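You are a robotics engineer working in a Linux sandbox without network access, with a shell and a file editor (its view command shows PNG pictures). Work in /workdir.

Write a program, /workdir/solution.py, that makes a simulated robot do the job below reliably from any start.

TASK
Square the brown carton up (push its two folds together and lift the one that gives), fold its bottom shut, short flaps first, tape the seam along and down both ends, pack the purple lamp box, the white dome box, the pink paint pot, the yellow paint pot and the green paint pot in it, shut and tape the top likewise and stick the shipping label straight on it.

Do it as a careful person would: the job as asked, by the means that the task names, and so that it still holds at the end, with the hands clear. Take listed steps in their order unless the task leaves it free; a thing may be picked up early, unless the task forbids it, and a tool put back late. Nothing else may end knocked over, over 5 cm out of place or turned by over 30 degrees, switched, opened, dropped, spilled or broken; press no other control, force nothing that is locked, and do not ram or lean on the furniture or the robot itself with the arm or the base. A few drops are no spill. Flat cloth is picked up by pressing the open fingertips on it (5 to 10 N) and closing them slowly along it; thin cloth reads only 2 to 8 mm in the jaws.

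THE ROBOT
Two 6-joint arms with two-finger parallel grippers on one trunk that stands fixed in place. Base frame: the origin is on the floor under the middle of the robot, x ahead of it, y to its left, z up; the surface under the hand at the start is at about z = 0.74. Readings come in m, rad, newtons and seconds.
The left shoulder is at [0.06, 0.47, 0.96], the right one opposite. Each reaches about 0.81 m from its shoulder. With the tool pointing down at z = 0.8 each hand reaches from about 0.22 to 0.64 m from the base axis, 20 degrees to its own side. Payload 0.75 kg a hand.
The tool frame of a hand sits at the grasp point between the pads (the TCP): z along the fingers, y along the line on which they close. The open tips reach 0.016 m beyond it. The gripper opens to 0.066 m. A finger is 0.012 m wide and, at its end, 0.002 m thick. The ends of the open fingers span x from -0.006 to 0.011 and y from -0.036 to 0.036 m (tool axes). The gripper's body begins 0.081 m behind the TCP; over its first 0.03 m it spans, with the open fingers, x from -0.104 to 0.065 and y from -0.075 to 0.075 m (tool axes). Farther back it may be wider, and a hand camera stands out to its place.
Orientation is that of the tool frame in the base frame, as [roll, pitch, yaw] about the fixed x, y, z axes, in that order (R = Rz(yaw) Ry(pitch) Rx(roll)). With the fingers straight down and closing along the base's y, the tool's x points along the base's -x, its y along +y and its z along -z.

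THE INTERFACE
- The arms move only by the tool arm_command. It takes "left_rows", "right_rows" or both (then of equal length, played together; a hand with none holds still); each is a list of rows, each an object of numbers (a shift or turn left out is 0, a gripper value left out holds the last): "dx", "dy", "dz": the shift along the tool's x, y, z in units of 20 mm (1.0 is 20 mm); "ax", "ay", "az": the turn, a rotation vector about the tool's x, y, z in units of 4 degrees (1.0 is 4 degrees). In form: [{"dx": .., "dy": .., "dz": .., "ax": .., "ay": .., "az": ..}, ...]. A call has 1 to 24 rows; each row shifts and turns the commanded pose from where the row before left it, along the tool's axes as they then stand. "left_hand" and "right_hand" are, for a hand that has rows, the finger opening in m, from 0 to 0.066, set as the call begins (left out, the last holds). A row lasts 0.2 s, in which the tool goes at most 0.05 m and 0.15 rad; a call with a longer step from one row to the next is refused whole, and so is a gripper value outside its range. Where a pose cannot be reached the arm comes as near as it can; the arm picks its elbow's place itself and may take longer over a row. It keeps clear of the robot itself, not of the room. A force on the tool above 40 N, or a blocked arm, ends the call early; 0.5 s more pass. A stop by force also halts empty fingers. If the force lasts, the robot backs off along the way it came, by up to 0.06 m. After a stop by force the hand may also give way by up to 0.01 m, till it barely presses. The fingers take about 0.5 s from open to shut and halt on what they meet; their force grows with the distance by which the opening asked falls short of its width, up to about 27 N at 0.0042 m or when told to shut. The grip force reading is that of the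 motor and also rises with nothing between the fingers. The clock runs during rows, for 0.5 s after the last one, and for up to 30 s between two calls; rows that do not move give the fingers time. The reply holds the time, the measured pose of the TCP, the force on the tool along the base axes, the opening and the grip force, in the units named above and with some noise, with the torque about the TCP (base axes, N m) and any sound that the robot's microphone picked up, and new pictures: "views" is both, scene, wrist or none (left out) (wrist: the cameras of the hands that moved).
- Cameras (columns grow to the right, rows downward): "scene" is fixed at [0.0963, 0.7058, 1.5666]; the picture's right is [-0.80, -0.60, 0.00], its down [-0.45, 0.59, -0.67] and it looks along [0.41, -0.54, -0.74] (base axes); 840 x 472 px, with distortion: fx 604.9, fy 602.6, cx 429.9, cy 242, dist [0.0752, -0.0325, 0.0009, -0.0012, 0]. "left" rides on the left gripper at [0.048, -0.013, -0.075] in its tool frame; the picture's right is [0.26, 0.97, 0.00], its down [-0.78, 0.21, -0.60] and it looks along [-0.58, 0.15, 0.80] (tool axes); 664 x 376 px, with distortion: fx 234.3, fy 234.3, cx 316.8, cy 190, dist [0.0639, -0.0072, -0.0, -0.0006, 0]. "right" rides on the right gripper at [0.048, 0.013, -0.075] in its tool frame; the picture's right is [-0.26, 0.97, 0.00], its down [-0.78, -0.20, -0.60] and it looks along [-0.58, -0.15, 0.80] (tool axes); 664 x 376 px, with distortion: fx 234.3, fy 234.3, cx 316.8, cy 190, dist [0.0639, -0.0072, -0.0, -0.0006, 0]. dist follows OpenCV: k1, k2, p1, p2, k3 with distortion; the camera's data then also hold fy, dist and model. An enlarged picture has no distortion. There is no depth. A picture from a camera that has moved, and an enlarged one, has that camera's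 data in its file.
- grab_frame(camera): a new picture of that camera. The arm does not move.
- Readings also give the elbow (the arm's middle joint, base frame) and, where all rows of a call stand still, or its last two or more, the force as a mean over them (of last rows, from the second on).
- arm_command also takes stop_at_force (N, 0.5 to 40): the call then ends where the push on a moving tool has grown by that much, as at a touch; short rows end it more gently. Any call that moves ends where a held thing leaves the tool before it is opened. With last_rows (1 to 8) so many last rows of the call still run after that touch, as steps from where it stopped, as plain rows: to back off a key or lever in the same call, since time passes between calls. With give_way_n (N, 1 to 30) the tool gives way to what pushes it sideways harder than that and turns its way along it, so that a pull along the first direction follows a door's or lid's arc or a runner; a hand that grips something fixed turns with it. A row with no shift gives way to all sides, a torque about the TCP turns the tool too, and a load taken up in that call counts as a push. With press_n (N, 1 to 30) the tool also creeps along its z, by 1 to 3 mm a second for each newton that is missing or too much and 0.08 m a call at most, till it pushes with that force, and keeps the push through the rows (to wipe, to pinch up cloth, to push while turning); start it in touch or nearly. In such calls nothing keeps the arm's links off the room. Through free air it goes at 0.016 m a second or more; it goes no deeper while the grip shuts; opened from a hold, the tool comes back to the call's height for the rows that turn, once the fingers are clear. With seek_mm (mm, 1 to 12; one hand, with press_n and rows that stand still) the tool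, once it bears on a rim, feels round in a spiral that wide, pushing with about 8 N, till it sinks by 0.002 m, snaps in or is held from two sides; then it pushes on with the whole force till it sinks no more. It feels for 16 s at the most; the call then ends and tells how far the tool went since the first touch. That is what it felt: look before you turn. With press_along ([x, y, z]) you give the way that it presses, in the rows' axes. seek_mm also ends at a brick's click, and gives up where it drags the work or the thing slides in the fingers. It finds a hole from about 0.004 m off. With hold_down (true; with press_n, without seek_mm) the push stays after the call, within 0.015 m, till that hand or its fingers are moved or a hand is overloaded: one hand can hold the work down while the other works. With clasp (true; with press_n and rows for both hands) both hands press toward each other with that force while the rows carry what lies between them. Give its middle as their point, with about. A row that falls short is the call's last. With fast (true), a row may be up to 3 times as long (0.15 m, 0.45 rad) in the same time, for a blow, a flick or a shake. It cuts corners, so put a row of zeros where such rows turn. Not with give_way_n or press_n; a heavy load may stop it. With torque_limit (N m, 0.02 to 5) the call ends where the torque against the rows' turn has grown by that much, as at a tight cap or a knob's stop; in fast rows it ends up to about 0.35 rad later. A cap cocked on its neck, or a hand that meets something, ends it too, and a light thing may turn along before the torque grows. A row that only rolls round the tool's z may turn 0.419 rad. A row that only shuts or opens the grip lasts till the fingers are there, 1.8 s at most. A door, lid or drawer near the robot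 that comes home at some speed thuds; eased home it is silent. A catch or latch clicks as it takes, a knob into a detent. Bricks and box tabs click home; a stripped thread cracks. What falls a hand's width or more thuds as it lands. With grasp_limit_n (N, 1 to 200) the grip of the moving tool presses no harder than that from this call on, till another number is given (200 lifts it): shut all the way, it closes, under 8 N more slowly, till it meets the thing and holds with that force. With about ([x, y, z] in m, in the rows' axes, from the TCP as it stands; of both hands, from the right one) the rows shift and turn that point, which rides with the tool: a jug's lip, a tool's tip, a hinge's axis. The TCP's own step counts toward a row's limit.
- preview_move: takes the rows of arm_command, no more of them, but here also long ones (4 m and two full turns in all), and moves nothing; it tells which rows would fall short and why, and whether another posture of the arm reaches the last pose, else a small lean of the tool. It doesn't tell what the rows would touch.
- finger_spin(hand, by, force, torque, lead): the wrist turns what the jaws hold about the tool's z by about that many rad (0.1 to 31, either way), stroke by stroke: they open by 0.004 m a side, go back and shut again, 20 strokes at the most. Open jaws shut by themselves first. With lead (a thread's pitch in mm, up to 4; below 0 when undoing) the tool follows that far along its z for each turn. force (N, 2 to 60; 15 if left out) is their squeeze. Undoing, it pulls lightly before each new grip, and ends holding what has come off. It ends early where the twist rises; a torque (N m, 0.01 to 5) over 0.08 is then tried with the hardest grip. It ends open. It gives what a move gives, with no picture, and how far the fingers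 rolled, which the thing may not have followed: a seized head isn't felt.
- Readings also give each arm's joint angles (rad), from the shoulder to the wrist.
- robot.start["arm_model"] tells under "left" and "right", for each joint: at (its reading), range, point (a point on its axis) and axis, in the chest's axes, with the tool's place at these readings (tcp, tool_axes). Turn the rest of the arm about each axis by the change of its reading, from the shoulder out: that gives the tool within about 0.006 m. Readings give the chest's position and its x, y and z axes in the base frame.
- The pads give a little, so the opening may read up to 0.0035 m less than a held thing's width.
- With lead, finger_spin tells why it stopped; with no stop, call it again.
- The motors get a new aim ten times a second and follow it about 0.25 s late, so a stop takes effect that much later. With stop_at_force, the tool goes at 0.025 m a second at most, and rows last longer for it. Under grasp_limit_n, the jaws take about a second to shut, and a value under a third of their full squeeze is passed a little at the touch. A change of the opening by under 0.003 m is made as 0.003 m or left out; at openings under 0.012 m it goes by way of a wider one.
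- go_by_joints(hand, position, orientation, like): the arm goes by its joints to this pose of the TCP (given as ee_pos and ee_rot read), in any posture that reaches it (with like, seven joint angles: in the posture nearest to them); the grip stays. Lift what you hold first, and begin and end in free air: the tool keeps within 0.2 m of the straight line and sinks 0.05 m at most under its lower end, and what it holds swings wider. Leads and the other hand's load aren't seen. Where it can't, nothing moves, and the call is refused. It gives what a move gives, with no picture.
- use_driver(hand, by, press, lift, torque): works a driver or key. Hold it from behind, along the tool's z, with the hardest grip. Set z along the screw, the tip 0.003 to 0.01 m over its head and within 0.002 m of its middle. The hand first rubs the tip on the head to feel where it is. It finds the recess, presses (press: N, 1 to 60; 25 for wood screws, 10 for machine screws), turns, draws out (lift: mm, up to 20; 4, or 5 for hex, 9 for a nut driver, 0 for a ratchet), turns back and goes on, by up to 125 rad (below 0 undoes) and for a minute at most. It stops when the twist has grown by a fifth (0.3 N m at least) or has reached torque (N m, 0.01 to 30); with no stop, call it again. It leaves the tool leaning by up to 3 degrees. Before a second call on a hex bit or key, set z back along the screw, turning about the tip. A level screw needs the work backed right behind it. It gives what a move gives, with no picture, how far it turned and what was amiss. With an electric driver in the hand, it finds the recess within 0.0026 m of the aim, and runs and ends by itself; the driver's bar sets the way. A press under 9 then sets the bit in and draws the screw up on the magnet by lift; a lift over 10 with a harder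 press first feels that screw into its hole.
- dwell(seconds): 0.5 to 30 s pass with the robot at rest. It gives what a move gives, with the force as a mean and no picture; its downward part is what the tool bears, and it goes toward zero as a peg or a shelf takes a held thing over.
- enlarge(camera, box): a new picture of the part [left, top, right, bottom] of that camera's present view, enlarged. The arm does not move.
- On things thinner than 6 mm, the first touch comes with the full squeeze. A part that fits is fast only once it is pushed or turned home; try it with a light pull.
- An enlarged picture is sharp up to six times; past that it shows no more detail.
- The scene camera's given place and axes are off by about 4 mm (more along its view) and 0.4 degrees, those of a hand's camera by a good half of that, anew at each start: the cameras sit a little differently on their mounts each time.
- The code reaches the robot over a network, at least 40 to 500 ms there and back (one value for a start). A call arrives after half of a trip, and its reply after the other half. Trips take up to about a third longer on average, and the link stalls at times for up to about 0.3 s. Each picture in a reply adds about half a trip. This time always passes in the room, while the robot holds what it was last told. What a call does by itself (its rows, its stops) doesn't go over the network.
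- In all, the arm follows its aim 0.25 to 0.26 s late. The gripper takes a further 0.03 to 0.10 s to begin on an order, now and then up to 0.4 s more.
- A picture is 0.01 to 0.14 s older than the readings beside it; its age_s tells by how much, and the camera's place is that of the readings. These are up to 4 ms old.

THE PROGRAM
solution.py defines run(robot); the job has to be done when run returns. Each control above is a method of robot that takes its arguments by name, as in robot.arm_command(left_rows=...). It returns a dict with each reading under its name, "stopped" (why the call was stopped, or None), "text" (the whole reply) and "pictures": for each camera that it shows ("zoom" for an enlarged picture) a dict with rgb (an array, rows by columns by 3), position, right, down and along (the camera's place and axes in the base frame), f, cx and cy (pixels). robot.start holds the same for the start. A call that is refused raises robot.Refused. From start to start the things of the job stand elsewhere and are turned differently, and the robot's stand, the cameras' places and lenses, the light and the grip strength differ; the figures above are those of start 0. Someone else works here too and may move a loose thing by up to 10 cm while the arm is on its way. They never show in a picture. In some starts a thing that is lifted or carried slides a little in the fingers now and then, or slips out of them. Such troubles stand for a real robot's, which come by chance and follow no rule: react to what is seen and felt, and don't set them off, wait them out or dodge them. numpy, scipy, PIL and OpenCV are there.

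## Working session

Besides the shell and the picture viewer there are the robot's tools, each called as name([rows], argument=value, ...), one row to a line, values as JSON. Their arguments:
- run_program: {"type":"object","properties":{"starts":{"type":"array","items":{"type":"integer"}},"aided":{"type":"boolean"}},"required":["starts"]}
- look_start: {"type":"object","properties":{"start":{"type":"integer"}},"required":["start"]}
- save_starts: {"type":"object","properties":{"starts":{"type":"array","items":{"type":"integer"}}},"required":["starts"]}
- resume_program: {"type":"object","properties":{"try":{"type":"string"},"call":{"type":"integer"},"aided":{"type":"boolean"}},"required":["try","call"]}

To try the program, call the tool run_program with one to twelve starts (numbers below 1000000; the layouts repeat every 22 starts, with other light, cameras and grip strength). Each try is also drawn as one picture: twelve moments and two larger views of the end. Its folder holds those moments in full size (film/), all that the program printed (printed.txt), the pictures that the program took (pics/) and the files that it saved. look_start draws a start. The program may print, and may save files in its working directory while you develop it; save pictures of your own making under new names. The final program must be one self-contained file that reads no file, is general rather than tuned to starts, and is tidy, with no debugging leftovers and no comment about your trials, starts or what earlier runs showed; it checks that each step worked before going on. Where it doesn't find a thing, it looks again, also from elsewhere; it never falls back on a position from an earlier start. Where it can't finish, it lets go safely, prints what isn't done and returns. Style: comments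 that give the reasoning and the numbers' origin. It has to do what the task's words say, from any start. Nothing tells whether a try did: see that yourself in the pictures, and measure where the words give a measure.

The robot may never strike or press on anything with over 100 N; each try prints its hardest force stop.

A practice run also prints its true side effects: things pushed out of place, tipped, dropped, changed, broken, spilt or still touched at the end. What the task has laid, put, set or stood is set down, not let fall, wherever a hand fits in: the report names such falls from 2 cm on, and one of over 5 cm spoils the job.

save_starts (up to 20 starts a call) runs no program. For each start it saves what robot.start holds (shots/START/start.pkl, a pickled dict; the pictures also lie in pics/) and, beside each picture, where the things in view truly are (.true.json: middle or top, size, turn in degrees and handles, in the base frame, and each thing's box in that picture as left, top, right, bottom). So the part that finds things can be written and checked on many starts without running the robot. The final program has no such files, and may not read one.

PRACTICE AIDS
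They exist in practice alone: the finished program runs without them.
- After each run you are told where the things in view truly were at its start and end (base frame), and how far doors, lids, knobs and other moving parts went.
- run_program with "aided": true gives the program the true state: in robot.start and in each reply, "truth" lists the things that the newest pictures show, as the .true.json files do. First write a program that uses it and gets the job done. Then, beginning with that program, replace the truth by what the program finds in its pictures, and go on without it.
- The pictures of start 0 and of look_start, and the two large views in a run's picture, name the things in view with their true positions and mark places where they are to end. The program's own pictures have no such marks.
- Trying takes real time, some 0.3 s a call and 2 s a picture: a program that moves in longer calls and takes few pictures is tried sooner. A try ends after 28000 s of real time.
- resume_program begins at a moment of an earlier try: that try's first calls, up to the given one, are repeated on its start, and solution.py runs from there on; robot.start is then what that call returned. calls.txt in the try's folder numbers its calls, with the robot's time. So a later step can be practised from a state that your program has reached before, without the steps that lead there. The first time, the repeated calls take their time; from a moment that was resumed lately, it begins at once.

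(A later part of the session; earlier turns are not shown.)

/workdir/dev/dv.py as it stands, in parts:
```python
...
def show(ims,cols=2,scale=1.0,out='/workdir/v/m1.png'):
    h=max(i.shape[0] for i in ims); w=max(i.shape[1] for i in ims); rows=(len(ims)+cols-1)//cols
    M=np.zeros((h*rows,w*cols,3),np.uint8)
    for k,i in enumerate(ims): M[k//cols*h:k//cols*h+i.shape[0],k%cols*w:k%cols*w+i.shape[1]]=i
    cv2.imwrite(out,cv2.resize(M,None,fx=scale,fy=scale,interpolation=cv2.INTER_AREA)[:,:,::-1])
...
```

View /workdir/runs/103_start83/film.png

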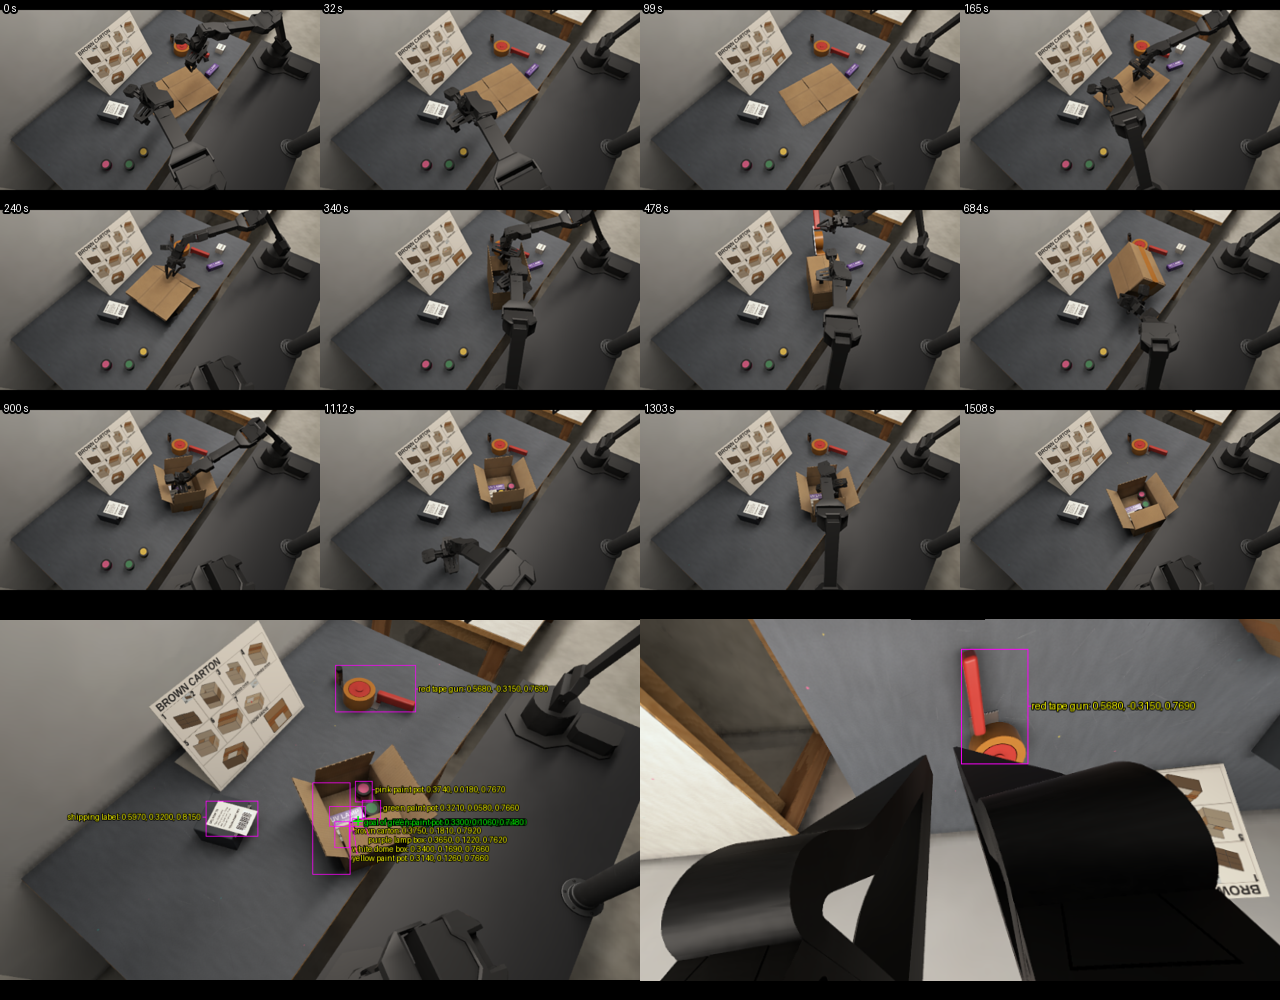

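```bash
cd /workdir && cat runs/103_start83/printed.txt; cat runs/103_start85/printed.txt; tail -60 runs/103_start83/calls.txt | cut -c1-220; ls runs/103_start83/pics | tail -40
```

```text
Trouble: a move was stopped (stopped in row 4 (left hand): the force on the tool passed its limit at 50 N (the readings are from after the stop); the commanded pose is now the measured one).
Trouble: a move was stopped (stopped in row 4 (left hand): the force on the tool passed its limit at 48 N (the readings are from after the stop); the commanded pose is now the measured one).
Trouble: a move was stopped (stopped in row 6 (left hand): the force on the tool passed its limit at 40 N (the readings are from after the stop); the commanded pose is now the measured one).
Trouble: a flap does not give.
Trouble: the carton is not as it should be.
Trouble: the carton is not as it should be.
Trouble: the carton is not as it should be.
Trouble: the carton is not as it should be.
Trouble: the carton is not as it should be.
Trouble: the carton is not as it should be.
Stopped, as the step failed each time. Not done: fold the short top flaps, fold the long top flaps, tape the top, stick the label on.
Trouble: a move was stopped (stopped in row 2 (left hand): the force on the tool passed its limit at 40 N (the readings are from after the stop); the commanded pose is now the measured one).
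Trouble: a move was stopped (stopped in row 6 (left hand): the force on the tool passed its limit at 40 N (the readings are from after the stop); the commanded pose is now the measured one).
Trouble: a move was stopped (stopped in row 5 (right hand): the force on the tool passed its limit at 43 N (the readings are from after the stop); the commanded pose is now the measured one).
Trouble: the carton is not as it should be.
Trouble: the carton is not as it should be.
Trouble: the carton is not as it should be.
Trouble: the carton is not as it should be.
Trouble: the carton is not as it should be.
Trouble: the carton is not as it should be.
Trouble: the carton is not as it should be.
Stopped, as the step failed each time. Not done: fold the long top flaps, tape the top, stick the label on.
525 1326.2 s arm_command
526 1326.4 s enlarge
527 1327.8 s enlarge
528 1328.2 s enlarge
529 1335.0 s arm_command
530 1335.3 s grab_frame
531 1344.5 s arm_command
532 1346.0 s go_by_joints
533 1350.0 s arm_command
534 1351.6 s arm_command
535 1353.4 s arm_command
536 1354.6 s arm_command
537 1355.7 s arm_command
538 1356.9 s arm_command
539 1358.7 s arm_command
540 1359.9 s arm_command
541 1361.1 s arm_command
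542 1362.2 s arm_command
543 1364.0 s arm_command
544 1365.2 s arm_command
545 1366.3 s arm_command
546 1367.5 s arm_command
547 1370.0 s arm_command
548 1371.4 s arm_command
549 1375.3 s arm_command
550 1376.8 s go_by_joints
551 1382.0 s arm_command
552 1382.3 s enlarge
553 1384.4 s enlarge
554 1384.8 s enlarge
555 1392.0 s arm_command
556 1392.3 s grab_frame
557 1398.6 s arm_command
558 1398.9 s enlarge
559 1400.6 s enlarge
560 1401.0 s enlarge
561 1415.2 s arm_command
562 1420.0 s arm_command
563 1421.4 s arm_command
564 1424.6 s arm_command
565 1424.9 s enlarge
566 1431.8 s arm_command
567 1433.4 s arm_command
568 1435.0 s arm_command
569 1436.6 s arm_command
570 1452.3 s dwell
571 1456.5 s arm_command
572 1458.1 s arm_command
573 1460.3 s arm_command
574 1462.2 s arm_command
575 1464.4 s arm_command
576 1469.1 s arm_command
577 1473.7 s arm_command
578 1476.9 s arm_command
579 1477.2 s enlarge
580 1483.1 s enlarge
581 1491.1 s enlarge
582 1496.6 s enlarge
583 1502.6 s enlarge
584 1507.8 s enlarge
562_zoom.json
562_zoom.png
565_left.json
565_left.png
581_zoom.json
581_zoom.png
582_zoom.json
582_zoom.png
583_zoom.json
583_zoom.png
585_left.json
585_left.png
608_zoom.json
608_zoom.png
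609_zoom.json
609_zoom.png
610_zoom.json
610_zoom.png
612_left.json
612_left.png
614_zoom.json
614_zoom.png
615_zoom.json
615_zoom.png
616_zoom.json
616_zoom.png
621_zoom.json
621_zoom.png
636_zoom.json
636_zoom.png
637_zoom.json
637_zoom.png
638_zoom.json
638_zoom.png
639_zoom.json
639_zoom.png
640_zoom.json
640_zoom.png
641_zoom.json
641_zoom.png
```

```bash
cd /workdir && cat dev/dv.py | head -150; cat dev/off.py; cat dev/t_75.py; ls runs/103_start83/pics | grep png | tr '\n' ' '; ls runs/103_start83/film
```

```text
# development helpers: loads the source parts into one namespace
import glob, os, pickle, builtins, time, json
for _f in sorted(glob.glob('/workdir/src/*.py')): exec(compile(open(_f).read(),_f,'exec'))
np.set_printoptions(precision=4,suppress=True,linewidth=200)
def log(*a):
    with open('log.txt','a') as f: builtins.print(*a,file=f)
SHORT={'brown carton':'C'}
class DevRig(Job):
    T={}
    def __init__(s,robot,state=None):
        s.T={}; s.n=0; s.track=[]
        for t in robot.start.get('truth') or []: s.T[t['name']]=t
        if state:
            st=pickle.load(open(state,'rb')); s.blank(); s.__dict__.update(st); s.robot=robot; SHOULDER.update(st.get('shoulder',{}))
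            for a in s.arms.values():
                for k,v in Arm(a.hand).__dict__.items(): a.__dict__.setdefault(k,v)
            if isinstance(s.packed,list): s.packed={n:s.carton.deck.inv()*s.things.pop(n) for n in s.packed}
            if 'backdrop' not in st and hasattr(robot,'arm_command'): old_backdrop(s,os.path.dirname(state))
            if 'edge' not in st: s.bound_table(); s.set_bias()
        else: Job.__init__(s,robot)
    def set_bias(s):
        if 'brown carton' in s.T: s.bias=(s.carton.slabs()[0].pose.p-s.T['brown carton']['centre'])*[1,1,0]
    def call(s,name,**a):
        r=Rig.call(s,name,**a); s.n+=1
        for t in r.get('truth') or []: t['n']=s.n; s.T[t['name']]=t
        if 'left_ee_pos' in r:
            with open('rec.pkl','ab') as f: pickle.dump([(h,None,s.read_joints(h),s.arms[h].q-s.arms[h].offset,s.arms[h].drive,s.arms[h].weight,r[h+'_force'],r[h+'_wrist_torque'],s.n) for h in HANDS if s.arms[h].sent is not None],f)
            extra=[l for l in r['text'].split('\n') if not l.startswith(('stops so far','left_','right_','clock','chest','left joints','right joints'))]
            if extra or r['stopped']: log('   call',s.n,r['stopped'],extra)
        return r
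    def save(s,name):
        d={k:v for k,v in s.__dict__.items() if k not in('robot','views','track')}; d['shoulder']=dict(SHOULDER); d['reply']={k:v for k,v in s.reply.items() if k!='pictures'}
        pickle.dump(d,open(f'c{s.n}.pkl','wb')); log('SAVED',name,'after call',s.n)
    def rep(s,tag='',hands=HANDS):
        o=f"[{tag}] n={s.n} t={s.reply['clock']}"
        for h in hands:
            p=s.at(h); a=s.arms[h].aim
            o+=f"\n   {h[0]} p={np.round(p.p,3)} e={np.round((p.p-a.p)*1000).astype(int)} a={np.round(np.degrees(rotvec(p.R@a.R.T)),1)} F={np.round(s.reply[h+'_force']).astype(int)} w={s.reply[h+'_width']} eq={np.round(np.degrees(s.joints(h)-s.arms[h].q),1)} q={np.round(s.joints(h),2)}"
        log(o)
    def car(s,tag=''):
        o=f'   CARTON {tag} n={s.n}:'
        t=s.T.get('brown carton')
        if t: o+=f"{'' if t.get('n')==s.n else ' (old)'} c={t['centre']} yaw={t['yaw']} tilt={t['tilt']}"
        for n,t in sorted(s.T.items(),key=lambda kv:kv[0].split()[-2:][::-1]+[kv[0]]):
            if 'now' in t and t.get('n')==s.n:
                w=n.split()[2:]; o+=f" {w[0][0].upper()}{w[1][0]}={t['now']:.0f}"
        log(o)
    def true_carton(s):
        t=s.T['brown carton']; P={k[13:]:v for k,v in s.T.items() if k.startswith('brown carton ') and 'pivot' in v}
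        fresh={k:v for k,v in P.items() if v.get('n')==t.get('n')}
        x=rot_z(np.radians(t['yaw']+180))[:,0]
        z=[-np.array(v['axis']) if False else np.array(v['axis']) for k,v in fresh.items() if k.endswith('wall')]
        return t,fresh
def loadview(path):
    c=json.load(open(path.replace('.png','.json'))); c['rgb']=cv2.imread(path)[:,:,::-1].copy(); return c
def show(ims,cols=2,scale=1.0,out='/workdir/v/m1.png'):
    h=max(i.shape[0] for i in ims); w=max(i.shape[1] for i in ims); rows=(len(ims)+cols-1)//cols
    M=np.zeros((h*rows,w*cols,3),np.uint8)
    for k,i in enumerate(ims): M[k//cols*h:k//cols*h+i.shape[0],k%cols*w:k%cols*w+i.shape[1]]=i
    cv2.imwrite(out,cv2.resize(M,None,fx=scale,fy=scale,interpolation=cv2.INTER_AREA)[:,:,::-1])
def dots(im,uv,col=(0,255,0),r=1):
    for p in uv:
        if np.all(np.abs(p)<3000): cv2.circle(im,(int(round(p[0]*4)),int(round(p[1]*4))),int(r*4),col,-1,cv2.LINE_AA,2)
    return im
def snap(g,c=(0.47,0.03,0.83),r=(0.2,0.27,0.12)): return g.look('scene',Slab(Pose(c),r).corners())
def gunlog(g,tag=''):
    t=g.T['red tape gun']; p=g.at('right').inv()
    c=p(t['centre']); h=p(t['handles'][0])
    log(f"   GUN {tag} n={g.n}/{t['n']} c={t['centre']} yaw={t['yaw']} tilt={t['tilt']} in tool: c={np.round(c*1000)} h={np.round(h*1000)} w={g.opening('right')} ff={g.reply['right_finger_force']} F={np.round(g.reply['right_force'],1)} T={g.reply['right_wrist_torque']}",[k for k in t if k not in('name','centre','size','yaw','tilt','foot_top_z','handles','n')])
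TIPC=vec(0.0045,0,0.016)
def touch(point,R,push,opening=0.0,depth=0.0):
    "tool pose whose tip's foremost corner touches the plane through point (push = direction into it)"
    push=unit(push); back=0.0055*abs(R[:,0]@push)+(opening/2+0.002)*abs(R[:,1]@push)
    return Pose(np.array(point,float)+push*(depth-back)-R@TIPC,R)
def tcarton(g):
    "centre frame of the tube from the truth: x along long wall, z toward top flaps"
    T={k[13:]:v for k,v in g.T.items() if k.startswith('brown carton ') and v.get('n')==g.n and 'pivot' in v}
    return T
def parts(g):
    for k,v in sorted(tcarton(g).items()): log('      ',k,v['centre'],v['axis'],v['now'])
def reach(hand,*poses):
    for P in poses: builtins.print(hand,np.round(P.p,3),np.round(P.R[:,2],2),[np.round(q,2) for q in postures(hand,P)])
def swing(hand,a,b,point,n=12,arc=0.0):
    "wrist joints go straight from a to b while the tool-fixed point goes straight"
    pa,pb=forward(hand,a)(point),forward(hand,b)(point); out=[]; q=a.copy()
    for t in np.arange(1,n+1)/n:
        q=np.r_[q[:3],(a+(b-a)*t)[3:]]; goal=pa+(pb-pa)*t+Z*arc*np.sin(np.pi*t)
        for _ in range(8):
            P,ax,pt=chain(hand,q); p=P(point); J=np.cross(ax[:3],p-pt[:3]).T
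            q[:3]+=np.clip(np.linalg.solve(J,goal-p),-0.2,0.2)
        out.append(q.copy())
    return out

def settle(g,hand,n=2):
    arm=g.arms[hand]
    for _ in range(n):
        arm.trim=arm.trim+(arm.q-g.joints(hand))*0.9; g.play({hand:[arm.q]*2})
def drawshape(im,view,shape,k=0,col=(0,255,0)):
    E=[(a,b) for a in range(8) for b in range(a) if bin(a^b).count('1')==1]
    for p,R,h in zip(shape.p[k],shape.R[k],shape.half):
        c=Slab(Pose(p,R),h).corners()
        for a,b in E:
            uv=view.project(np.linspace(c[a],c[b],6))
            if np.abs(uv).max()<999: cv2.polylines(im,[np.round(uv*4).astype(np.int32)],False,col,1,cv2.LINE_AA,2)
    return im
NAMES={'lamp':'purple lamp box','dome':'white dome box','pink':'pink paint pot','yellow':'yellow paint pot','green':'green paint pot','feeder':'label feeder','label':'shipping label'}
def things_from_truth(g):
    for k,n in list(NAMES.items())+[('gun',n) for n in g.T if 'tape gun' in n]:
        if n in g.T and k!='feeder': t=g.T[n]; g.things[k]=Pose(t['centre'],turn(Z,t['yaw']))
def carton_from_truth(g):
    "fits the carton's frame to the true places of its parts; flaps that are not listed keep their angle"
    n=max(v.get('n',0) for k,v in g.T.items() if k.startswith('brown carton'))
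    P={k[13:]:v for k,v in g.T.items() if k.startswith('brown carton ') and 'pivot' in v and v.get('n',0)==n}
    C=Carton(Pose(),g.carton.opened,g.carton.flaps)
    for k,v in P.items():
        w=k.split()
        if w[1]=='wall': C.opened=v['now'] if w[0]!='back' else 180-v['now']
        else: C.flaps[w[0],1 if w[1]=='top' else -1]=v['now']
    S={s.name:s for s in C.slabs()}; a=[]; b=[]
    for k,v in P.items():
        w=k.split(); e={'wall':0,'top':1,'bottom':-1}[w[1]]
        a.append(S[w[0],e].pose.p); b.append(v['centre'])
        if e: a.append(C.flap(w[0],e)[0].p); b.append(v['pivot'])
    if g.T['brown carton'].get('n',0)==n: a.append(S['front',0].pose.p); b.append(g.T['brown carton']['centre'])
    a,b=np.array(a),np.array(b); R=Rotation.align_vectors(b-b.mean(0),a-a.mean(0))[0].as_matrix()
    C.pose=Pose(b.mean(0)-R@a.mean(0),R); return C
def _see(g,*a,**k):
    g.carton=carton_from_truth(g); things_from_truth(g); m=g.carton.middle
    log('   truth carton',np.round(m.p,4),'x',np.round(m.R[:,0],3),'z',np.round(m.R[:,2],3),g.carton.opened)
def _saw(g,view,sil,c):
    free=[(w,c.end_up) for w in LONG_WALLS] if c.stands else []
    pickle.dump(([view],g.carton,free,c,g.T,g.n,[sil]),open(f'see{g.n:03d}.pkl','wb'))
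    o=f'   SAW n={g.n} d={sil.disagreement(c):.3f} moved={g.carton.middle.gap(c.middle)[0]*1000:.0f} mid={np.round(c.middle.p,3)} open={c.opened:.1f} '+' '.join(f'{k[0][0]}{k[1]}={c.flaps[k]:.0f}' for k in free)
    try:
        t=carton_from_truth(g); b=getattr(g,'bias',np.zeros(3)); o+=f' | err={np.round((c.middle.p-t.middle.p-b)*1000,1)} {np.round(np.degrees(rotvec(c.pose.R@t.pose.R.T)),1)} true open={t.opened:.0f} '+' '.join(f'{t.flaps[k]:.0f}' for k in free)
    except Exception as e: o+=' no truth'
    log(o)
def _sawt(g,name,seen):
    t=truth_of(g,name) if g.T else None; b=getattr(g,'bias',np.zeros(3))
    log('   SAW',name,g.n,seen and np.round((seen.p-g.things[name].p)*1000,1),'err',seen and t and (np.round((seen.p-t.p-b)*1000,1),round((seen.gap(t)[1]+2)%SYMMETRY[name]-2,1)))
DevRig.saw=_saw; DevRig.saw_thing=_sawt
def _note(g,tag): g.rep(tag); g.car()
DevRig.note=_note
def roll(g,tag):
    H=g.at('right')*g.gun_held; G=g.carton.deck.inv()*H; b=getattr(g,'bias',np.zeros(3))
    t=g.T['red tape gun']; c=H.inv()(t['centre']+b); d=H.inv()(t['handles'][0]+b)-c
    pry=np.degrees(np.arctan2(-d[1],-d[0]))-10.7; dr=np.degrees(np.arctan2(d[2],-d[0]))
    true=G*Pose(c,turn(Z,pry)@turn(Y,dr))
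    log(f"  {np.round(np.array(tag)*[1000,1000,1,1,1]).astype(int)} n={g.n} roller={np.round(G(ROLLER)*1000).astype(int)} true={np.round(true(ROLLER)*1000).astype(int)} pitch={np.degrees(np.arctan2(G.R[2,0],-G.R[0,0])):.0f} pry={pry:.0f} dr={dr:.0f} c={np.round(c*1000).astype(int)} t6={g.bears('right')[5]:.2f} w={g.opening('right')*1000:.1f} ff={g.reply['right_finger_force']:.0f} C={np.round(np.array(g.T['brown carton']['centre'][:2])*1000).astype(int)}")
def gq(g,x,z,pitch,ang=0,f=0,near=None):
# offline look at pictures of an unaided run, with the camera as given
import sys; sys.path.insert(0,'/workdir/dev')
from real import *
import traceback
def plain(f):
    v=View(loadview(f)); v.camera='scene'; v.pose=v.given; return v
def mk(run,front,yaw,things,flaps,end=1,opened=89):
    st=int(run.split('start')[1]); P=f'/workdir/runs/{run}/pics/'
    open('log.txt','w'); g=Sim(st%22); g.scene=plain(P+'000_scene.png'); g.rests={h:g.resting(h) for h in HANDS}
    for h,a in g.arms.items(): a.q=g.rests[h]
    g.call('x'); g.paint_out(plain(sorted(glob.glob(P+'*scene.png'))[1])); g.P=P
    c=upright_carton(0,0,np.radians(yaw+180),end); c.opened=opened; c.pose=c.pose.shifted((vec(*front,0)-c.slabs()[0].pose.p)*[1,1,0]); g.carton=c.folded(flaps)
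    for n,p in things.items():
        if p is None: g.things.pop(n)
        else: g.things[n]=Pose(vec(*p[:2],TABLE+HEIGHTS[n]),turn(Z,p[2]))
    return g
def see(g,n):
    g.look=lambda *a,**k: plain(g.P+f'{n:03d}_zoom.png'); g.saw=lambda v,s,c:setattr(g,'last',(v,s,c)); c0=g.carton
    try: Cell.see_carton(g)
    except Trouble as e: print(e)
    v,s,c=g.last; print(n,f'd={s.disagreement(c):.3f}',np.round((c.middle.p-c0.middle.p)*1000),np.round(np.degrees(rotvec(c.pose.R@c0.pose.R.T)),1),round(c.opened,1),{k[0][0]:round(a) for k,a in c.flaps.items() if k[1]==c.end_up})
    row,col=grid(*[(np.arange(512)-256)/s.focal/2]*2); uv=v.project(s.eye(np.c_[col,row,0*row+1])).reshape(512,512,2).astype(np.float32)
    rgb=cv2.remap(v.rgb,uv,None,cv2.INTER_LINEAR); rgb=np.clip(255*(rgb/255)**0.7,0,255).astype(np.uint8)
    m=cv2.resize((np.dstack([s.card,s.draw(c.slabs()),1-s.known])*255).astype(np.uint8),(512,512))
    return [rgb[70:430,80:440],m[70:430,80:440]]
from off import *
import off
g=from_state(states('/workdir/runs/102_start75')[-4]); g.P='/workdir/runs/101_start75/pics/'; print(g.things.keys(),g.carton.end_up)
off.plain=lambda f:scene_view(g,f)
g.carton=g.station(1); ims=[]
for n in (315,318,321,333):
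    ims+=see(g,n); print(g.carton.flaps)
    walls=dict(zip(HANDS, sorted(LONG_WALLS, key=lambda name: -g.carton.wall(name)[0].p[1])))
    try: g.flap_track('left',walls['left'],walls['right'],(0,-20,-40,-60,-78),0.062,OPEN); print('ok')
    except Trouble as e: print(e)
ims=ims[:2]+[cv2.resize(loadview(g.P+f'{n}_zoom.png')['rgb'],(540,360))[:,90:450] for n in (316,317)]
show(ims,4)
000_left.png 000_right.png 000_scene.png 005_scene.png 006_zoom.png 007_zoom.png 008_zoom.png 009_left.png 011_left.png 012_left.png 014_left.png 015_left.png 017_left.png 018_left.png 020_left.png 023_right.png 024_right.png 025_right.png 027_right.png 028_right.png 030_right.png 031_right.png 033_right.png 036_zoom.png 038_zoom.png 039_zoom.png 042_right.png 045_right.png 062_zoom.png 065_zoom.png 069_zoom.png 075_zoom.png 078_zoom.png 082_zoom.png 086_zoom.png 110_zoom.png 111_zoom.png 112_zoom.png 113_zoom.png 118_zoom.png 130_zoom.png 131_zoom.png 132_zoom.png 140_zoom.png 154_zoom.png 155_zoom.png 156_zoom.png 161_zoom.png 170_zoom.png 171_zoom.png 172_zoom.png 176_zoom.png 182_right.png 184_right.png 193_right.png 232_right.png 242_right.png 246_zoom.png 247_zoom.png 248_zoom.png 249_zoom.png 258_zoom.png 281_zoom.png 282_zoom.png 283_zoom.png 286_zoom.png 295_zoom.png 296_zoom.png 297_zoom.png 303_zoom.png 312_zoom.png 313_zoom.png 314_zoom.png 315_zoom.png 316_zoom.png 317_zoom.png 319_right.png 325_right.png 340_right.png 342_zoom.png 343_zoom.png 344_zoom.png 346_right.png 352_right.png 367_right.png 369_zoom.png 370_zoom.png 371_zoom.png 373_left.png 377_left.png 395_left.png 398_zoom.png 399_zoom.png 400_zoom.png 402_left.png 408_left.png 422_left.png 425_zoom.png 426_zoom.png 427_zoom.png 429_left.png 435_left.png 463_zoom.png 464_zoom.png 465_zoom.png 468_left.png 474_left.png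 499_zoom.png 500_zoom.png 501_zoom.png 504_left.png 509_left.png 533_zoom.png 534_zoom.png 535_zoom.png 538_left.png 541_left.png 557_left.png 560_zoom.png 561_zoom.png 562_zoom.png 565_left.png 581_zoom.png 582_zoom.png 583_zoom.png 585_left.png 608_zoom.png 609_zoom.png 610_zoom.png 612_left.png 614_zoom.png 615_zoom.png 616_zoom.png 621_zoom.png 636_zoom.png 637_zoom.png 638_zoom.png 639_zoom.png 640_zoom.png 641_zoom.png 00_0s.png
01_32s.png
02_99s.png
03_165s.png
04_240s.png
05_340s.png
06_478s.png
07_684s.png
08_900s.png
09_1112s.png
10_1303s.png
11_1508s.png
```

```bash
cd /workdir && cat src/g_cell.py src/c_carton.py
```

```text
# ------------------------------------------------------------ the work cell

CAMERA = vec(0.048, 0, -0.075)    # where a hand's camera sits, in the tool's frame

GUN = [block((-153, -22), (-29, -6), (-22, 18)), block((-17, 91), (-28, 46), (-29, 29)),
       block((0, 74), (-45, 63), (-29, 29)), block((-40, 95), (-47, 20), (-29, -25)),
       block((80, 122), (-56, 20), (-29, 27)), block((116, 152), (-66, -27), (-29, 27))]
ROLLER = vec(0.140, -0.054, 0)    # its radius is 12 mm
PARTS = {name: [Slab(Pose(), np.array(size) / 2000)] for name, size in SIZES.items()}
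PARTS["gun"] = GUN
PARTS["feeder"] = [block((-60, 60), (-33, 85), (-75, -1))]       # in the frame of its label
PARTS["notice"] = [block((0, 100), (-215, 215), (0, 300), Pose(R=turn(Y, 15)))]
PARTS.update({pot: [Slab(Pose(R=turn(Z, a)), (0.023, 0.0095, 0.02)) for a in (0, 45, 90, 135)] for pot in POTS})


def placed(pose, slabs):
    return [Slab(pose * slab.pose, slab.half, slab.name) for slab in slabs]


def leanings(most=60, step=10, spin=15):
    """Tool axes that lean up to `most` degrees any way from straight down, at any roll."""
    a, b, roll = grid(np.arange(-most, most + 1, step), np.arange(-most, most + 1, step), np.arange(0, 360, spin))
    near = np.hypot(a, b) <= most
    return from_rotvec(np.radians(np.c_[a, b, 0 * a][near])) @ turn(Z, roll[near]) @ DOWN


def tip_at(point, R):
    return Pose(point - R @ TIP, R)


def touching(point, push, R, opening=0.0):
    """The tool's pose when the foremost corner of its fingertips just touches a face."""
    corner = 0.0055 * np.abs(R[..., 0] @ push) + (opening / 2 + 0.002) * np.abs(R[..., 1] @ push)
    return tip_at(point - corner[..., None] * push, R)


def lookouts(hand):
    """Postures from which a hand's camera sees its side of the table."""
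    side = vec(1, -SENSE[hand], 1)
    return [postures(hand, viewing(hand, p * side, target * side, roll))[0]
            for p, target, roll in (((0.36, 0.36, 1.0), (0.5, 0.38, TABLE), 0), ((0.42, 0.3, 1.02), (0.47, 0.5, TABLE), -70))]


# The fingers take the gun's handle as near the roll as they fit, to keep the lever of its weight short.
GUN_PINCH = vec(-0.033, -0.017, -0.007)
GUN_GRIP = tip_at(GUN_PINCH, DOWN @ turn(Z, 180))


class Cell(Rig):
    """The robot with what it knows of the things round it."""

    def __init__(self, robot):
        super().__init__(robot)
        self.blank()

    def blank(self):
        self.things = {}
        self.packed = {}              # the things in and on the carton, in the frame of its deck
        self.carton = None
        self.room = list(ROOM)
        self.gun_held = GUN_GRIP.inv()
        self.gun_home = None
        self.strip_laid = False       # whether the present taping has got as far as the cut
        self.leeway = 0.0             # how much of the model's margin is given up, once no way is found with it
        self.glimpses = {}            # where the scene camera last showed each thing
        self.overlooked = None        # a thing that a hand's camera missed, though it was where it should be
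        self.tries = 0                # how often the present step has failed
        self.fallen = set()           # things that have slipped out of a hand
        self.taken = None             # the pose of the thing last picked up, and the postures above and on it

    def contents(self):
        return [slab for name, pose in self.packed.items() for slab in placed(self.carton.deck * pose, PARTS[name])]

    def obstacles(self, hand, without=(), other_arm=True):
        slabs = self.room + [slab for name, pose in self.things.items() if name not in without for slab in placed(pose, PARTS[name])]
        if "contents" not in without:
            slabs = slabs + self.contents()
        if self.carton and "carton" not in without:
            slabs = slabs + [slab for slab in self.carton.slabs() if slab.name not in without]
        if other_arm:
            other = self.left if hand == "right" else self.right
            slabs = slabs + self.sweep(other.hand, other.q, max(other.width, 0.02), other.load)
        return slabs

    @staticmethod
    def sweep(hand, q, opening, load=()):
        """The boxes that an arm fills at these postures."""
        shape = Shape.arm(hand, q, opening, load)
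        return [Slab(Pose(p, R), half) for ps, Rs in zip(shape.p, shape.R) for p, R, half in zip(ps, Rs, shape.half)]

    def gaps(self, hand, slabs, opening, load=None, tips=0):
        """A function that tells how near an arm comes to these boxes, or to itself, at postures."""
        fixed, load = Shape.of(slabs), self.arms[hand].load if load is None else load

        def least(q):
            shape = Shape.arm(hand, q, opening, load, tips)
            return np.minimum(shape.gaps(fixed, 0.04) + self.leeway, self_gaps(shape))
        return least

    def go(self, hand, q, opening=None, speed=0.2, spin=38, without=()):
        """Take an arm to a posture by a clear way."""
        arm = self.arms[hand]
        arm.trim = np.zeros(6)
        clear = self.gaps(hand, self.obstacles(hand, without), max(self.opening(hand), opening or 0))

        def gaps(q):
            """The gun has to stay on edge, so tipping it by more than 25 degrees counts as coming close."""
            return np.minimum(clear(q), 0.067 - 0.1 * np.abs(forward(hand, q).R[:, 2, 2])) if arm.carried == "gun" else clear(q)
        for tries_left in (2, 1, 0):
            try:
                return self.travel(hand, route(arm, q, gaps, plain=tries_left == 2), speed=speed, spin=spin, widths={hand: opening})
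            except NoWay:
                log("REFUSED", hand, arm.q, q)
                if not tries_left:
                    raise

    def resting(self, hand):
        """A raised posture in which the arm hides least of the table from the scene camera."""
        eye = self.scene.given.p
        table = np.stack(grid(np.arange(0.28, 0.66, 0.06), np.arange(-0.56, 0.57, 0.07), [TABLE]), -1)
        station = np.stack(grid(np.arange(0.24, 0.61, 0.06), np.arange(-0.18, 0.19, 0.06), [0.8, 1.0]), -1)

        def cost(q):
            slabs = self.sweep(hand, q, OPEN)
            hidden = np.any([slab.crossed(eye, np.r_[table, station], 0.01) for slab in slabs], axis=0)
            return hidden.sum() - 8 * q[0] - 5 * q[1] + 1000 * (min(slab.distance(eye[None])[0] for slab in slabs) < 0.12)
        return min((vec(waist, lean, 1.5 - lean, 0, 1.4, 0) for waist in np.arange(-1.4, 0.3, 0.2) for lean in (-0.3, -0.55, -0.8)), key=cost)

    def park(self, hand, opening=None):
        if np.abs(self.arms[hand].q - self.rests[hand]).max() > 0.2:
            self.go(hand, self.rests[hand], opening)

    def look_from(self, hand, q):
        return self.view(hand, self.move(**{hand: q}, speed=0.2, hold=1, views="wrist")["pictures"][hand])

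    def table_views(self):
        return [self.look("scene", block((220, 750), sorted((k * -40, k * 680)), (740, 800)).corners()) for k in (1, -1)]

    def survey(self):
        """Calibrate the arms on the flat carton and find everything on the table."""
        self.rests = {hand: self.resting(hand) for hand in HANDS}
        for hand in HANDS:
            self.jump(hand, self.arms[hand].q - [0, 0.02, 0, 0, 0, 0])
        for _ in range(3):
            self.move(self.rests["left"], self.rests["right"], speed=0.2)
            whole = self.look("scene")
            place = find_flat_carton(whole)
            if place is None:
                self.rests = {hand: q - [0.3, 0, 0, 0, 0, 0] for hand, q in self.rests.items()}
                continue
            middle = vec(*place[:2], TABLE + 0.01)
            views = [self.look("scene", Slab(Pose(middle), (0.2, 0.27, 0)).corners())]
            sides = [whole] + self.table_views()
            for hand in HANDS:
                views += [self.look_from(hand, q) for q in calibration_postures(self.arms[hand], middle)]
                sides += [self.look_from(hand, q) for q in lookouts(hand)]
                self.move(**{hand: self.rests[hand]}, speed=0.2)
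            reads = {hand: arm.q - arm.offset for hand, arm in self.arms.items()}
            calibration = Calibration(self, views, place)
            shares = calibration.fit((45, 30, 18, 10, 5, 3))
            calibration.views = views = views + sides
            calibration.use(calibration.x)
            found = {name: find_thing(name, views[::-1]) for name in OUTLINES}
            for name in (*POTS, "dome", "label"):
                if found[name]:
                    fits = [(view, *fit_thing(view, [likeness(view, name)], name, found[name].p)) for view in views
                            if view.inside(view.project(found[name].p), 10).all()]
                    top = Z * OUTLINES[name][0, 2]
                    calibration.tie(found[name].p[2] + top[2], [(view, pose.p + top) for view, fit, pose in fits if fit > 0.78])
            log("ties", [len(seen) for _, seen in calibration.sightings], calibration.disagreement().std(), np.round(shares, 2))
            calibration.fit((3, 3))
            log("ties", calibration.disagreement().std(), np.round(calibration.x * calibration.SPREAD, 4))
            self.carton = calibration.use(calibration.x)
            for hand, arm in self.arms.items():
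                arm.q = reads[hand] + arm.offset
            self.views = views
            # All views agree on the carton unless it was moved meanwhile.
            if shares.min() > 0.25:
                break
        else:
            raise Trouble("the flat carton was not found")
        self.things = {"notice": notice for notice in [find_notice(sides)] if notice}
        for name in OUTLINES:
            self.things[name] = find_thing(name, sides) or find_thing(name, views) or self.search(name)
        self.things["feeder"] = self.things["label"]
        self.bound_table()
        self.paint_out(whole)

    def paint_out(self, view):
        """Keep a view of the room without the flat carton and the resting arms, to know what else in it is brown."""
        size = view.rgb.shape[:2]
        spots = view.at_height(np.argwhere(np.ones(size))[:, ::-1], TABLE)
        covers = [slab for hand in HANDS for slab in self.sweep(hand, self.rests[hand], OPEN)]
        covers.append(block((-220, 220), (0, 10), (-150, 150), self.carton.middle))
        hidden = np.any([slab.crossed(view.pose.p, spots) for slab in covers], axis=0).reshape(*size, 1)
        # What they hide is grey on the clear part of the table's top; anywhere else it may well be wood.
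        top = block((1000 * self.edge + 40, 640), (-600, 600), (730, 750)).distance(spots).reshape(*size, 1) == 0
        view.rgb = np.where(hidden, np.where(top, 99, (170, 130, 85)), view.rgb).astype(np.uint8)
        self.backdrop = view

    def bound_table(self):
        """The table reaches about as far toward the robot as the things on it; the carton may hang over a little."""
        feet = [slab for name in (*ITEMS, "feeder") for slab in placed(self.things[name], PARTS[name])]
        self.edge = min([slab.corners()[:, 0].min() for slab in feet] + [slab.corners()[:, 0].min() + 0.015 for slab in self.carton.slabs()])

    def silhouette(self):
        view = self.look("scene", Slab(Pose(self.carton.middle.p), (0.26, 0.32, 0.14)).corners())
        arms = [slab for hand in HANDS for slab in self.sweep(hand, self.joints(hand), self.opening(hand), self.arms[hand].load)]
        warm, others = ([slab for name in names if name in self.things for slab in placed(self.things[name], PARTS[name])]
                        for names in (("gun", "pink", "yellow"), ("lamp", "dome", "green", "feeder")))
        self.last_view = view
        return Silhouette(view, self.carton.middle.p, self.backdrop, arms + self.contents() + others, warm)

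    def see_carton(self):
        """Measure the carton anew, with the angles of its long upper flaps once it stands."""
        silhouette = self.silhouette()
        fits = [fit_carton(self.carton, silhouette)]
        # A good fit leaves 0.5 to 3 % in dispute.
        if silhouette.disagreement(fits[0]) > 0.035:
            fits += [fit_carton(guess, silhouette) for guess in seek_carton(self.carton, silhouette)]
        # Upright and on its side it has much the same outline, but it does not tip unless it has slipped from a hand.
        carton = min(fits, key=lambda fit: silhouette.disagreement(fit) + 0.02 * (fit is not fits[0])
                     + 0.05 * (fit.stands != self.carton.stands and "carton" not in self.fallen))
        if FLAT != carton.opened < (15 if self.carton.opened == FLAT else 4.5):
            carton = fit_carton(Carton(carton.pose), silhouette)
        self.saw(self.last_view, silhouette, carton)
        if silhouette.disagreement(carton) > 0.09:
            # It may be partly out of the picture, so the next one is taken round where it seems to be.
            self.carton.pose = self.carton.pose.shifted((carton.middle.p - self.carton.middle.p) * [1, 1, 0])
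            raise Trouble("the carton is not as it should be")
        self.carton = carton

    def confirm_carton(self):
        """Make sure, just before touching it, that the carton is still where the hands were sent."""
        silhouette = self.silhouette()
        seen = fit_carton(self.carton, silhouette)
        distance, angle = self.carton.middle.gap(seen.middle)
        before, after = map(silhouette.disagreement, (self.carton, seen))
        self.saw(self.last_view, silhouette, seen)
        # A difference that comes again and again is one between the views, with and without the arms in them.
        shifted = distance > 0.008 + 0.002 * self.tries or angle > 3 + self.tries
        # The arms hide much, so a shift counts only if it explains the picture better, as one of 15 mm does by 0.03.
        if before > 0.2 or (shifted and before - after > 0.02):
            self.carton = seen
            raise Trouble("the carton was moved")

    def search(self, name, last=None):
        """Look for a thing from everywhere."""
        for hand in HANDS:
            self.park(hand)
        found = find_thing(name, self.table_views(), last)
        for hand in HANDS[::-1] if last and last.p[1] < 0 else HANDS:
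            for q in lookouts(hand):
                if not found:
                    self.go(hand, q)
                    found = find_thing(name, [self.look(hand)], last, may_lie=bool(last))
            self.park(hand)
        if not found:
            raise Trouble(f"the {name} was not found")
        return found

    def see_thing(self, name, hand, in_jaws=False):
        """Measure a thing anew with the camera of the hand that is taking it. Returns its shift."""
        last = self.things[name]
        seen = find_thing(name, [self.look(hand)], last, may_lie=not in_jaws)
        self.saw_thing(name, seen)
        if not seen and (in_jaws or name == self.overlooked):       # the fingers may hide it
            self.overlooked = None
            return Pose()
        self.things[name] = seen or self.search(name, last)
        distance, angle = last.gap(self.things[name])
        self.overlooked = name if not seen and distance < 0.01 else None
        if not seen or distance > 0.01 or angle > 8:
            raise Trouble(f"the {name} was moved")
        return seen * last.inv()

    def look_round(self):
        """With the hands out of the way, see where the carton and the loose things are by now."""
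        for hand in HANDS:
            self.park(hand)
        self.see_carton()
        views = self.table_views()
        for name in OUTLINES:
            if name in self.things and not tipped(self.things[name]):
                last = self.things[name]
                seen = find_thing(name, views, last)
                self.saw_round(name, seen)
                # What this camera has shown before is no news; a hand's camera may have seen better since.
                if seen and min(pose.gap(seen)[0] for pose in (last, self.glimpses.get(name, last))) > 0.007:
                    self.things[name] = seen
                self.glimpses[name] = seen or last
        self.things["feeder"] = self.things.get("label", self.things["feeder"])

    def settle(self, hand):
        """Take out what the joints still lack of their aim."""
        arm = self.arms[hand]
        for _ in range(3):
            if self.at(hand).gap(arm.aim)[0] < 0.0015:
                break
            arm.trim = np.clip(arm.trim + 0.9 * (arm.q - self.joints(hand)), -0.03, 0.03)
            self.play({hand: [arm.q] * 2})


# ------------------------------------------------------- the carton's shape
# Measured on enlarged pictures of the flat carton. Its frame sits in the middle of the inner face
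# of the "front" wall, the long one that lies on the table at first: x runs along that wall to the
# left, y across the tube to the "back" wall, z from the bottom flaps to the top flaps.

LONG, WIDE, BOARD = 0.24, 0.17, 0.004
HALF_LONG_WALL, HALF_SHORT_WALL, FLAP, SLOT = 0.051, 0.047, 0.085, 0.003
DECK, STANDING = HALF_LONG_WALL + BOARD / 2, HALF_LONG_WALL + FLAP     # from the middle to a shut end, an open end
FLAT = 2.0                        # degrees that the flat carton stands open
SQUARE = 89.0                     # and that the squared one does; the play of its flaps leaves it a little short
SPLAYED, CREASED = -42.0, 53.0     # degrees that a long flap springs back to, bent outward and inward
WALLS = ("front", "left", "back", "right")
LONG_WALLS, SHORT_WALLS = WALLS[::2], WALLS[1::2]
LYING = np.c_[Y, Z, X]            # the frame's axes as the carton lies at first, turned straight


class Slab:
    """A box: its frame and half sizes."""

    def __init__(self, pose, half, name=""):
        self.pose, self.half, self.name = pose, np.array(half, float), name

    def corners(self):
        return self.pose(np.array([[i, j, k] for i in (-1, 1) for j in (-1, 1) for k in (-1, 1)]) * self.half)

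    def crossed(self, eye, points, grow=0.0):
        """Whether the sight lines from the eye to the points pass through the box."""
        o = (eye - self.pose.p) @ self.pose.R
        d = (points - eye) @ self.pose.R
        d = np.where(np.abs(d) < 1e-9, 1e-9, d)
        a, b = (-self.half - grow - o) / d, (self.half + grow - o) / d
        enter, leave = np.minimum(a, b).max(1), np.maximum(a, b).min(1)
        return (enter < leave) & (enter < 1) & (leave > 0)

    def distance(self, points):
        return np.linalg.norm(np.maximum(np.abs((points - self.pose.p) @ self.pose.R) - self.half, 0), axis=1)


class Carton:
    """The carton's place, how far it stands open, and how far each flap is folded in (degrees)."""

    def __init__(self, pose, opened=FLAT, flaps=None):
        self.pose, self.opened = pose, opened
        self.flaps = {(wall, end): 0.0 for wall in WALLS for end in (-1, 1)}
        self.flaps.update(flaps or {})

    def wall(self, name):
        """A wall's frame (x along it, y inward, z up the tube), half length and half height."""
        a = np.radians(self.opened)
        side = vec(-np.cos(a), np.sin(a), 0)
        start, along, length = {
            "front": (-X * LONG / 2, X, LONG), "left": (X * LONG / 2, side, WIDE),
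            "back": (X * LONG / 2 + side * WIDE, -X, LONG), "right": (-X * LONG / 2 + side * WIDE, -side, WIDE)}[name]
        inward = np.cross(Z, along)
        frame = Pose(start + along * length / 2 - inward * BOARD / 2, np.c_[along, inward, Z])
        return self.pose * frame, length / 2, HALF_LONG_WALL if length == LONG else HALF_SHORT_WALL

    def flap(self, name, end):
        """A flap's frame on its crease (z out along the flap, y inward) and half its length."""
        frame, half, height = self.wall(name)
        tilt = turn(X, -self.flaps[name, end])
        return frame * Pose(Z * end * height, tilt if end > 0 else turn(Y, 180) @ tilt), half - SLOT

    def folded(self, flaps):
        return Carton(self.pose, self.opened, {**self.flaps, **flaps})

    @property
    def middle(self):
        """The carton's axes at the middle of the tube."""
        return self.pose * Pose(turn(Z, -self.opened) @ -X * WIDE / 2)

    @property
    def stands(self):
        return abs(self.pose.R[2, 2]) > 0.7

    @property
    def shut(self):
        """Whether the bottom is taped, which also holds the tube square. Only taped flaps are at just 90 degrees."""
        return self.flaps["front", -1] == 90

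    @property
    def end_up(self):
        return 1 if self.pose.R[2, 2] > 0 else -1

    @property
    def deck(self):
        """The middle of the upper end's outside once it is shut: x along the seam, z up."""
        return self.middle * Pose(R=turn(X, 90 - 90 * self.end_up)) * Pose(Z * DECK)

    def slabs(self):
        found = []
        for name in WALLS:
            frame, half, height = self.wall(name)
            found.append(Slab(frame, (half, BOARD / 2, height), (name, 0)))
            for end in (-1, 1):
                frame, half = self.flap(name, end)
                found.append(Slab(frame * Pose(Z * FLAP / 2), (half, BOARD / 2, FLAP / 2), (name, end)))
        return found


def flat_carton(x, y, yaw):
    """The flat carton with the middle of its outline at x, y."""
    R = rot_z(yaw) @ LYING
    return Carton(Pose(vec(x, y, TABLE + BOARD) + R[:, 0] * WIDE / 2, R))


def upright_carton(x, y, yaw, end_up):
    """The squared carton on its open top flaps (end_up -1), or on its shut bottom (end_up 1)."""
    middle = Pose((x, y, TABLE + (DECK if end_up > 0 else STANDING)), rot_z(yaw) @ turn(X, 90 - 90 * end_up))
    shut = {(wall, -1): 90.0 for wall in WALLS} if end_up > 0 else {}
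    return Carton(middle * Pose(turn(Z, -SQUARE) @ X * WIDE / 2), SQUARE, shut)


# ------------------------------------------------------------------ colours

def brownness(rgb):
    """Near 1 on card in any light, near 0 or below on the grey table and the black robot."""
    r, _, b = np.moveaxis(np.asarray(rgb, np.float32), -1, 0)
    # Card reads about (170, 130, 85): half its red is missing in blue, and green lies midway.
    return (r - b) / (r + 20) / 0.42


def card_mask(rgb):
    r, g, b = np.moveaxis(np.asarray(rgb, np.float32), -1, 0)
    share = (g - b) / np.maximum(r - b, 1)
    return (brownness(rgb) > 0.5) & (share > 0.3) & (share < 0.8) & (r > 45)
```

```bash
cd /workdir/dev && cat > v1.py <<'E'
import sys; sys.path.insert(0,'/workdir/dev')
from dv import *
run=sys.argv[1]; ims=[]
for n in sys.argv[2:]:
    f=glob.glob(f'/workdir/runs/{run}/pics/{int(n):03d}_*.png')[0]; im=cv2.imread(f)[:,:,::-1]
    im=cv2.resize(im,(640,int(640*im.shape[0]/im.shape[1])),interpolation=cv2.INTER_AREA); im=np.clip(255*(im/255)**0.75,0,255).astype(np.uint8).copy()
    cv2.putText(im,n,(5,20),0,0.7,(255,255,0),2); ims.append(im)
show(ims,3 if len(ims)>4 else 2)
E
python v1.py 103_start83 533 541 557 560 565 581 585 608 612 614 621 636
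```

```text
(no output)
```

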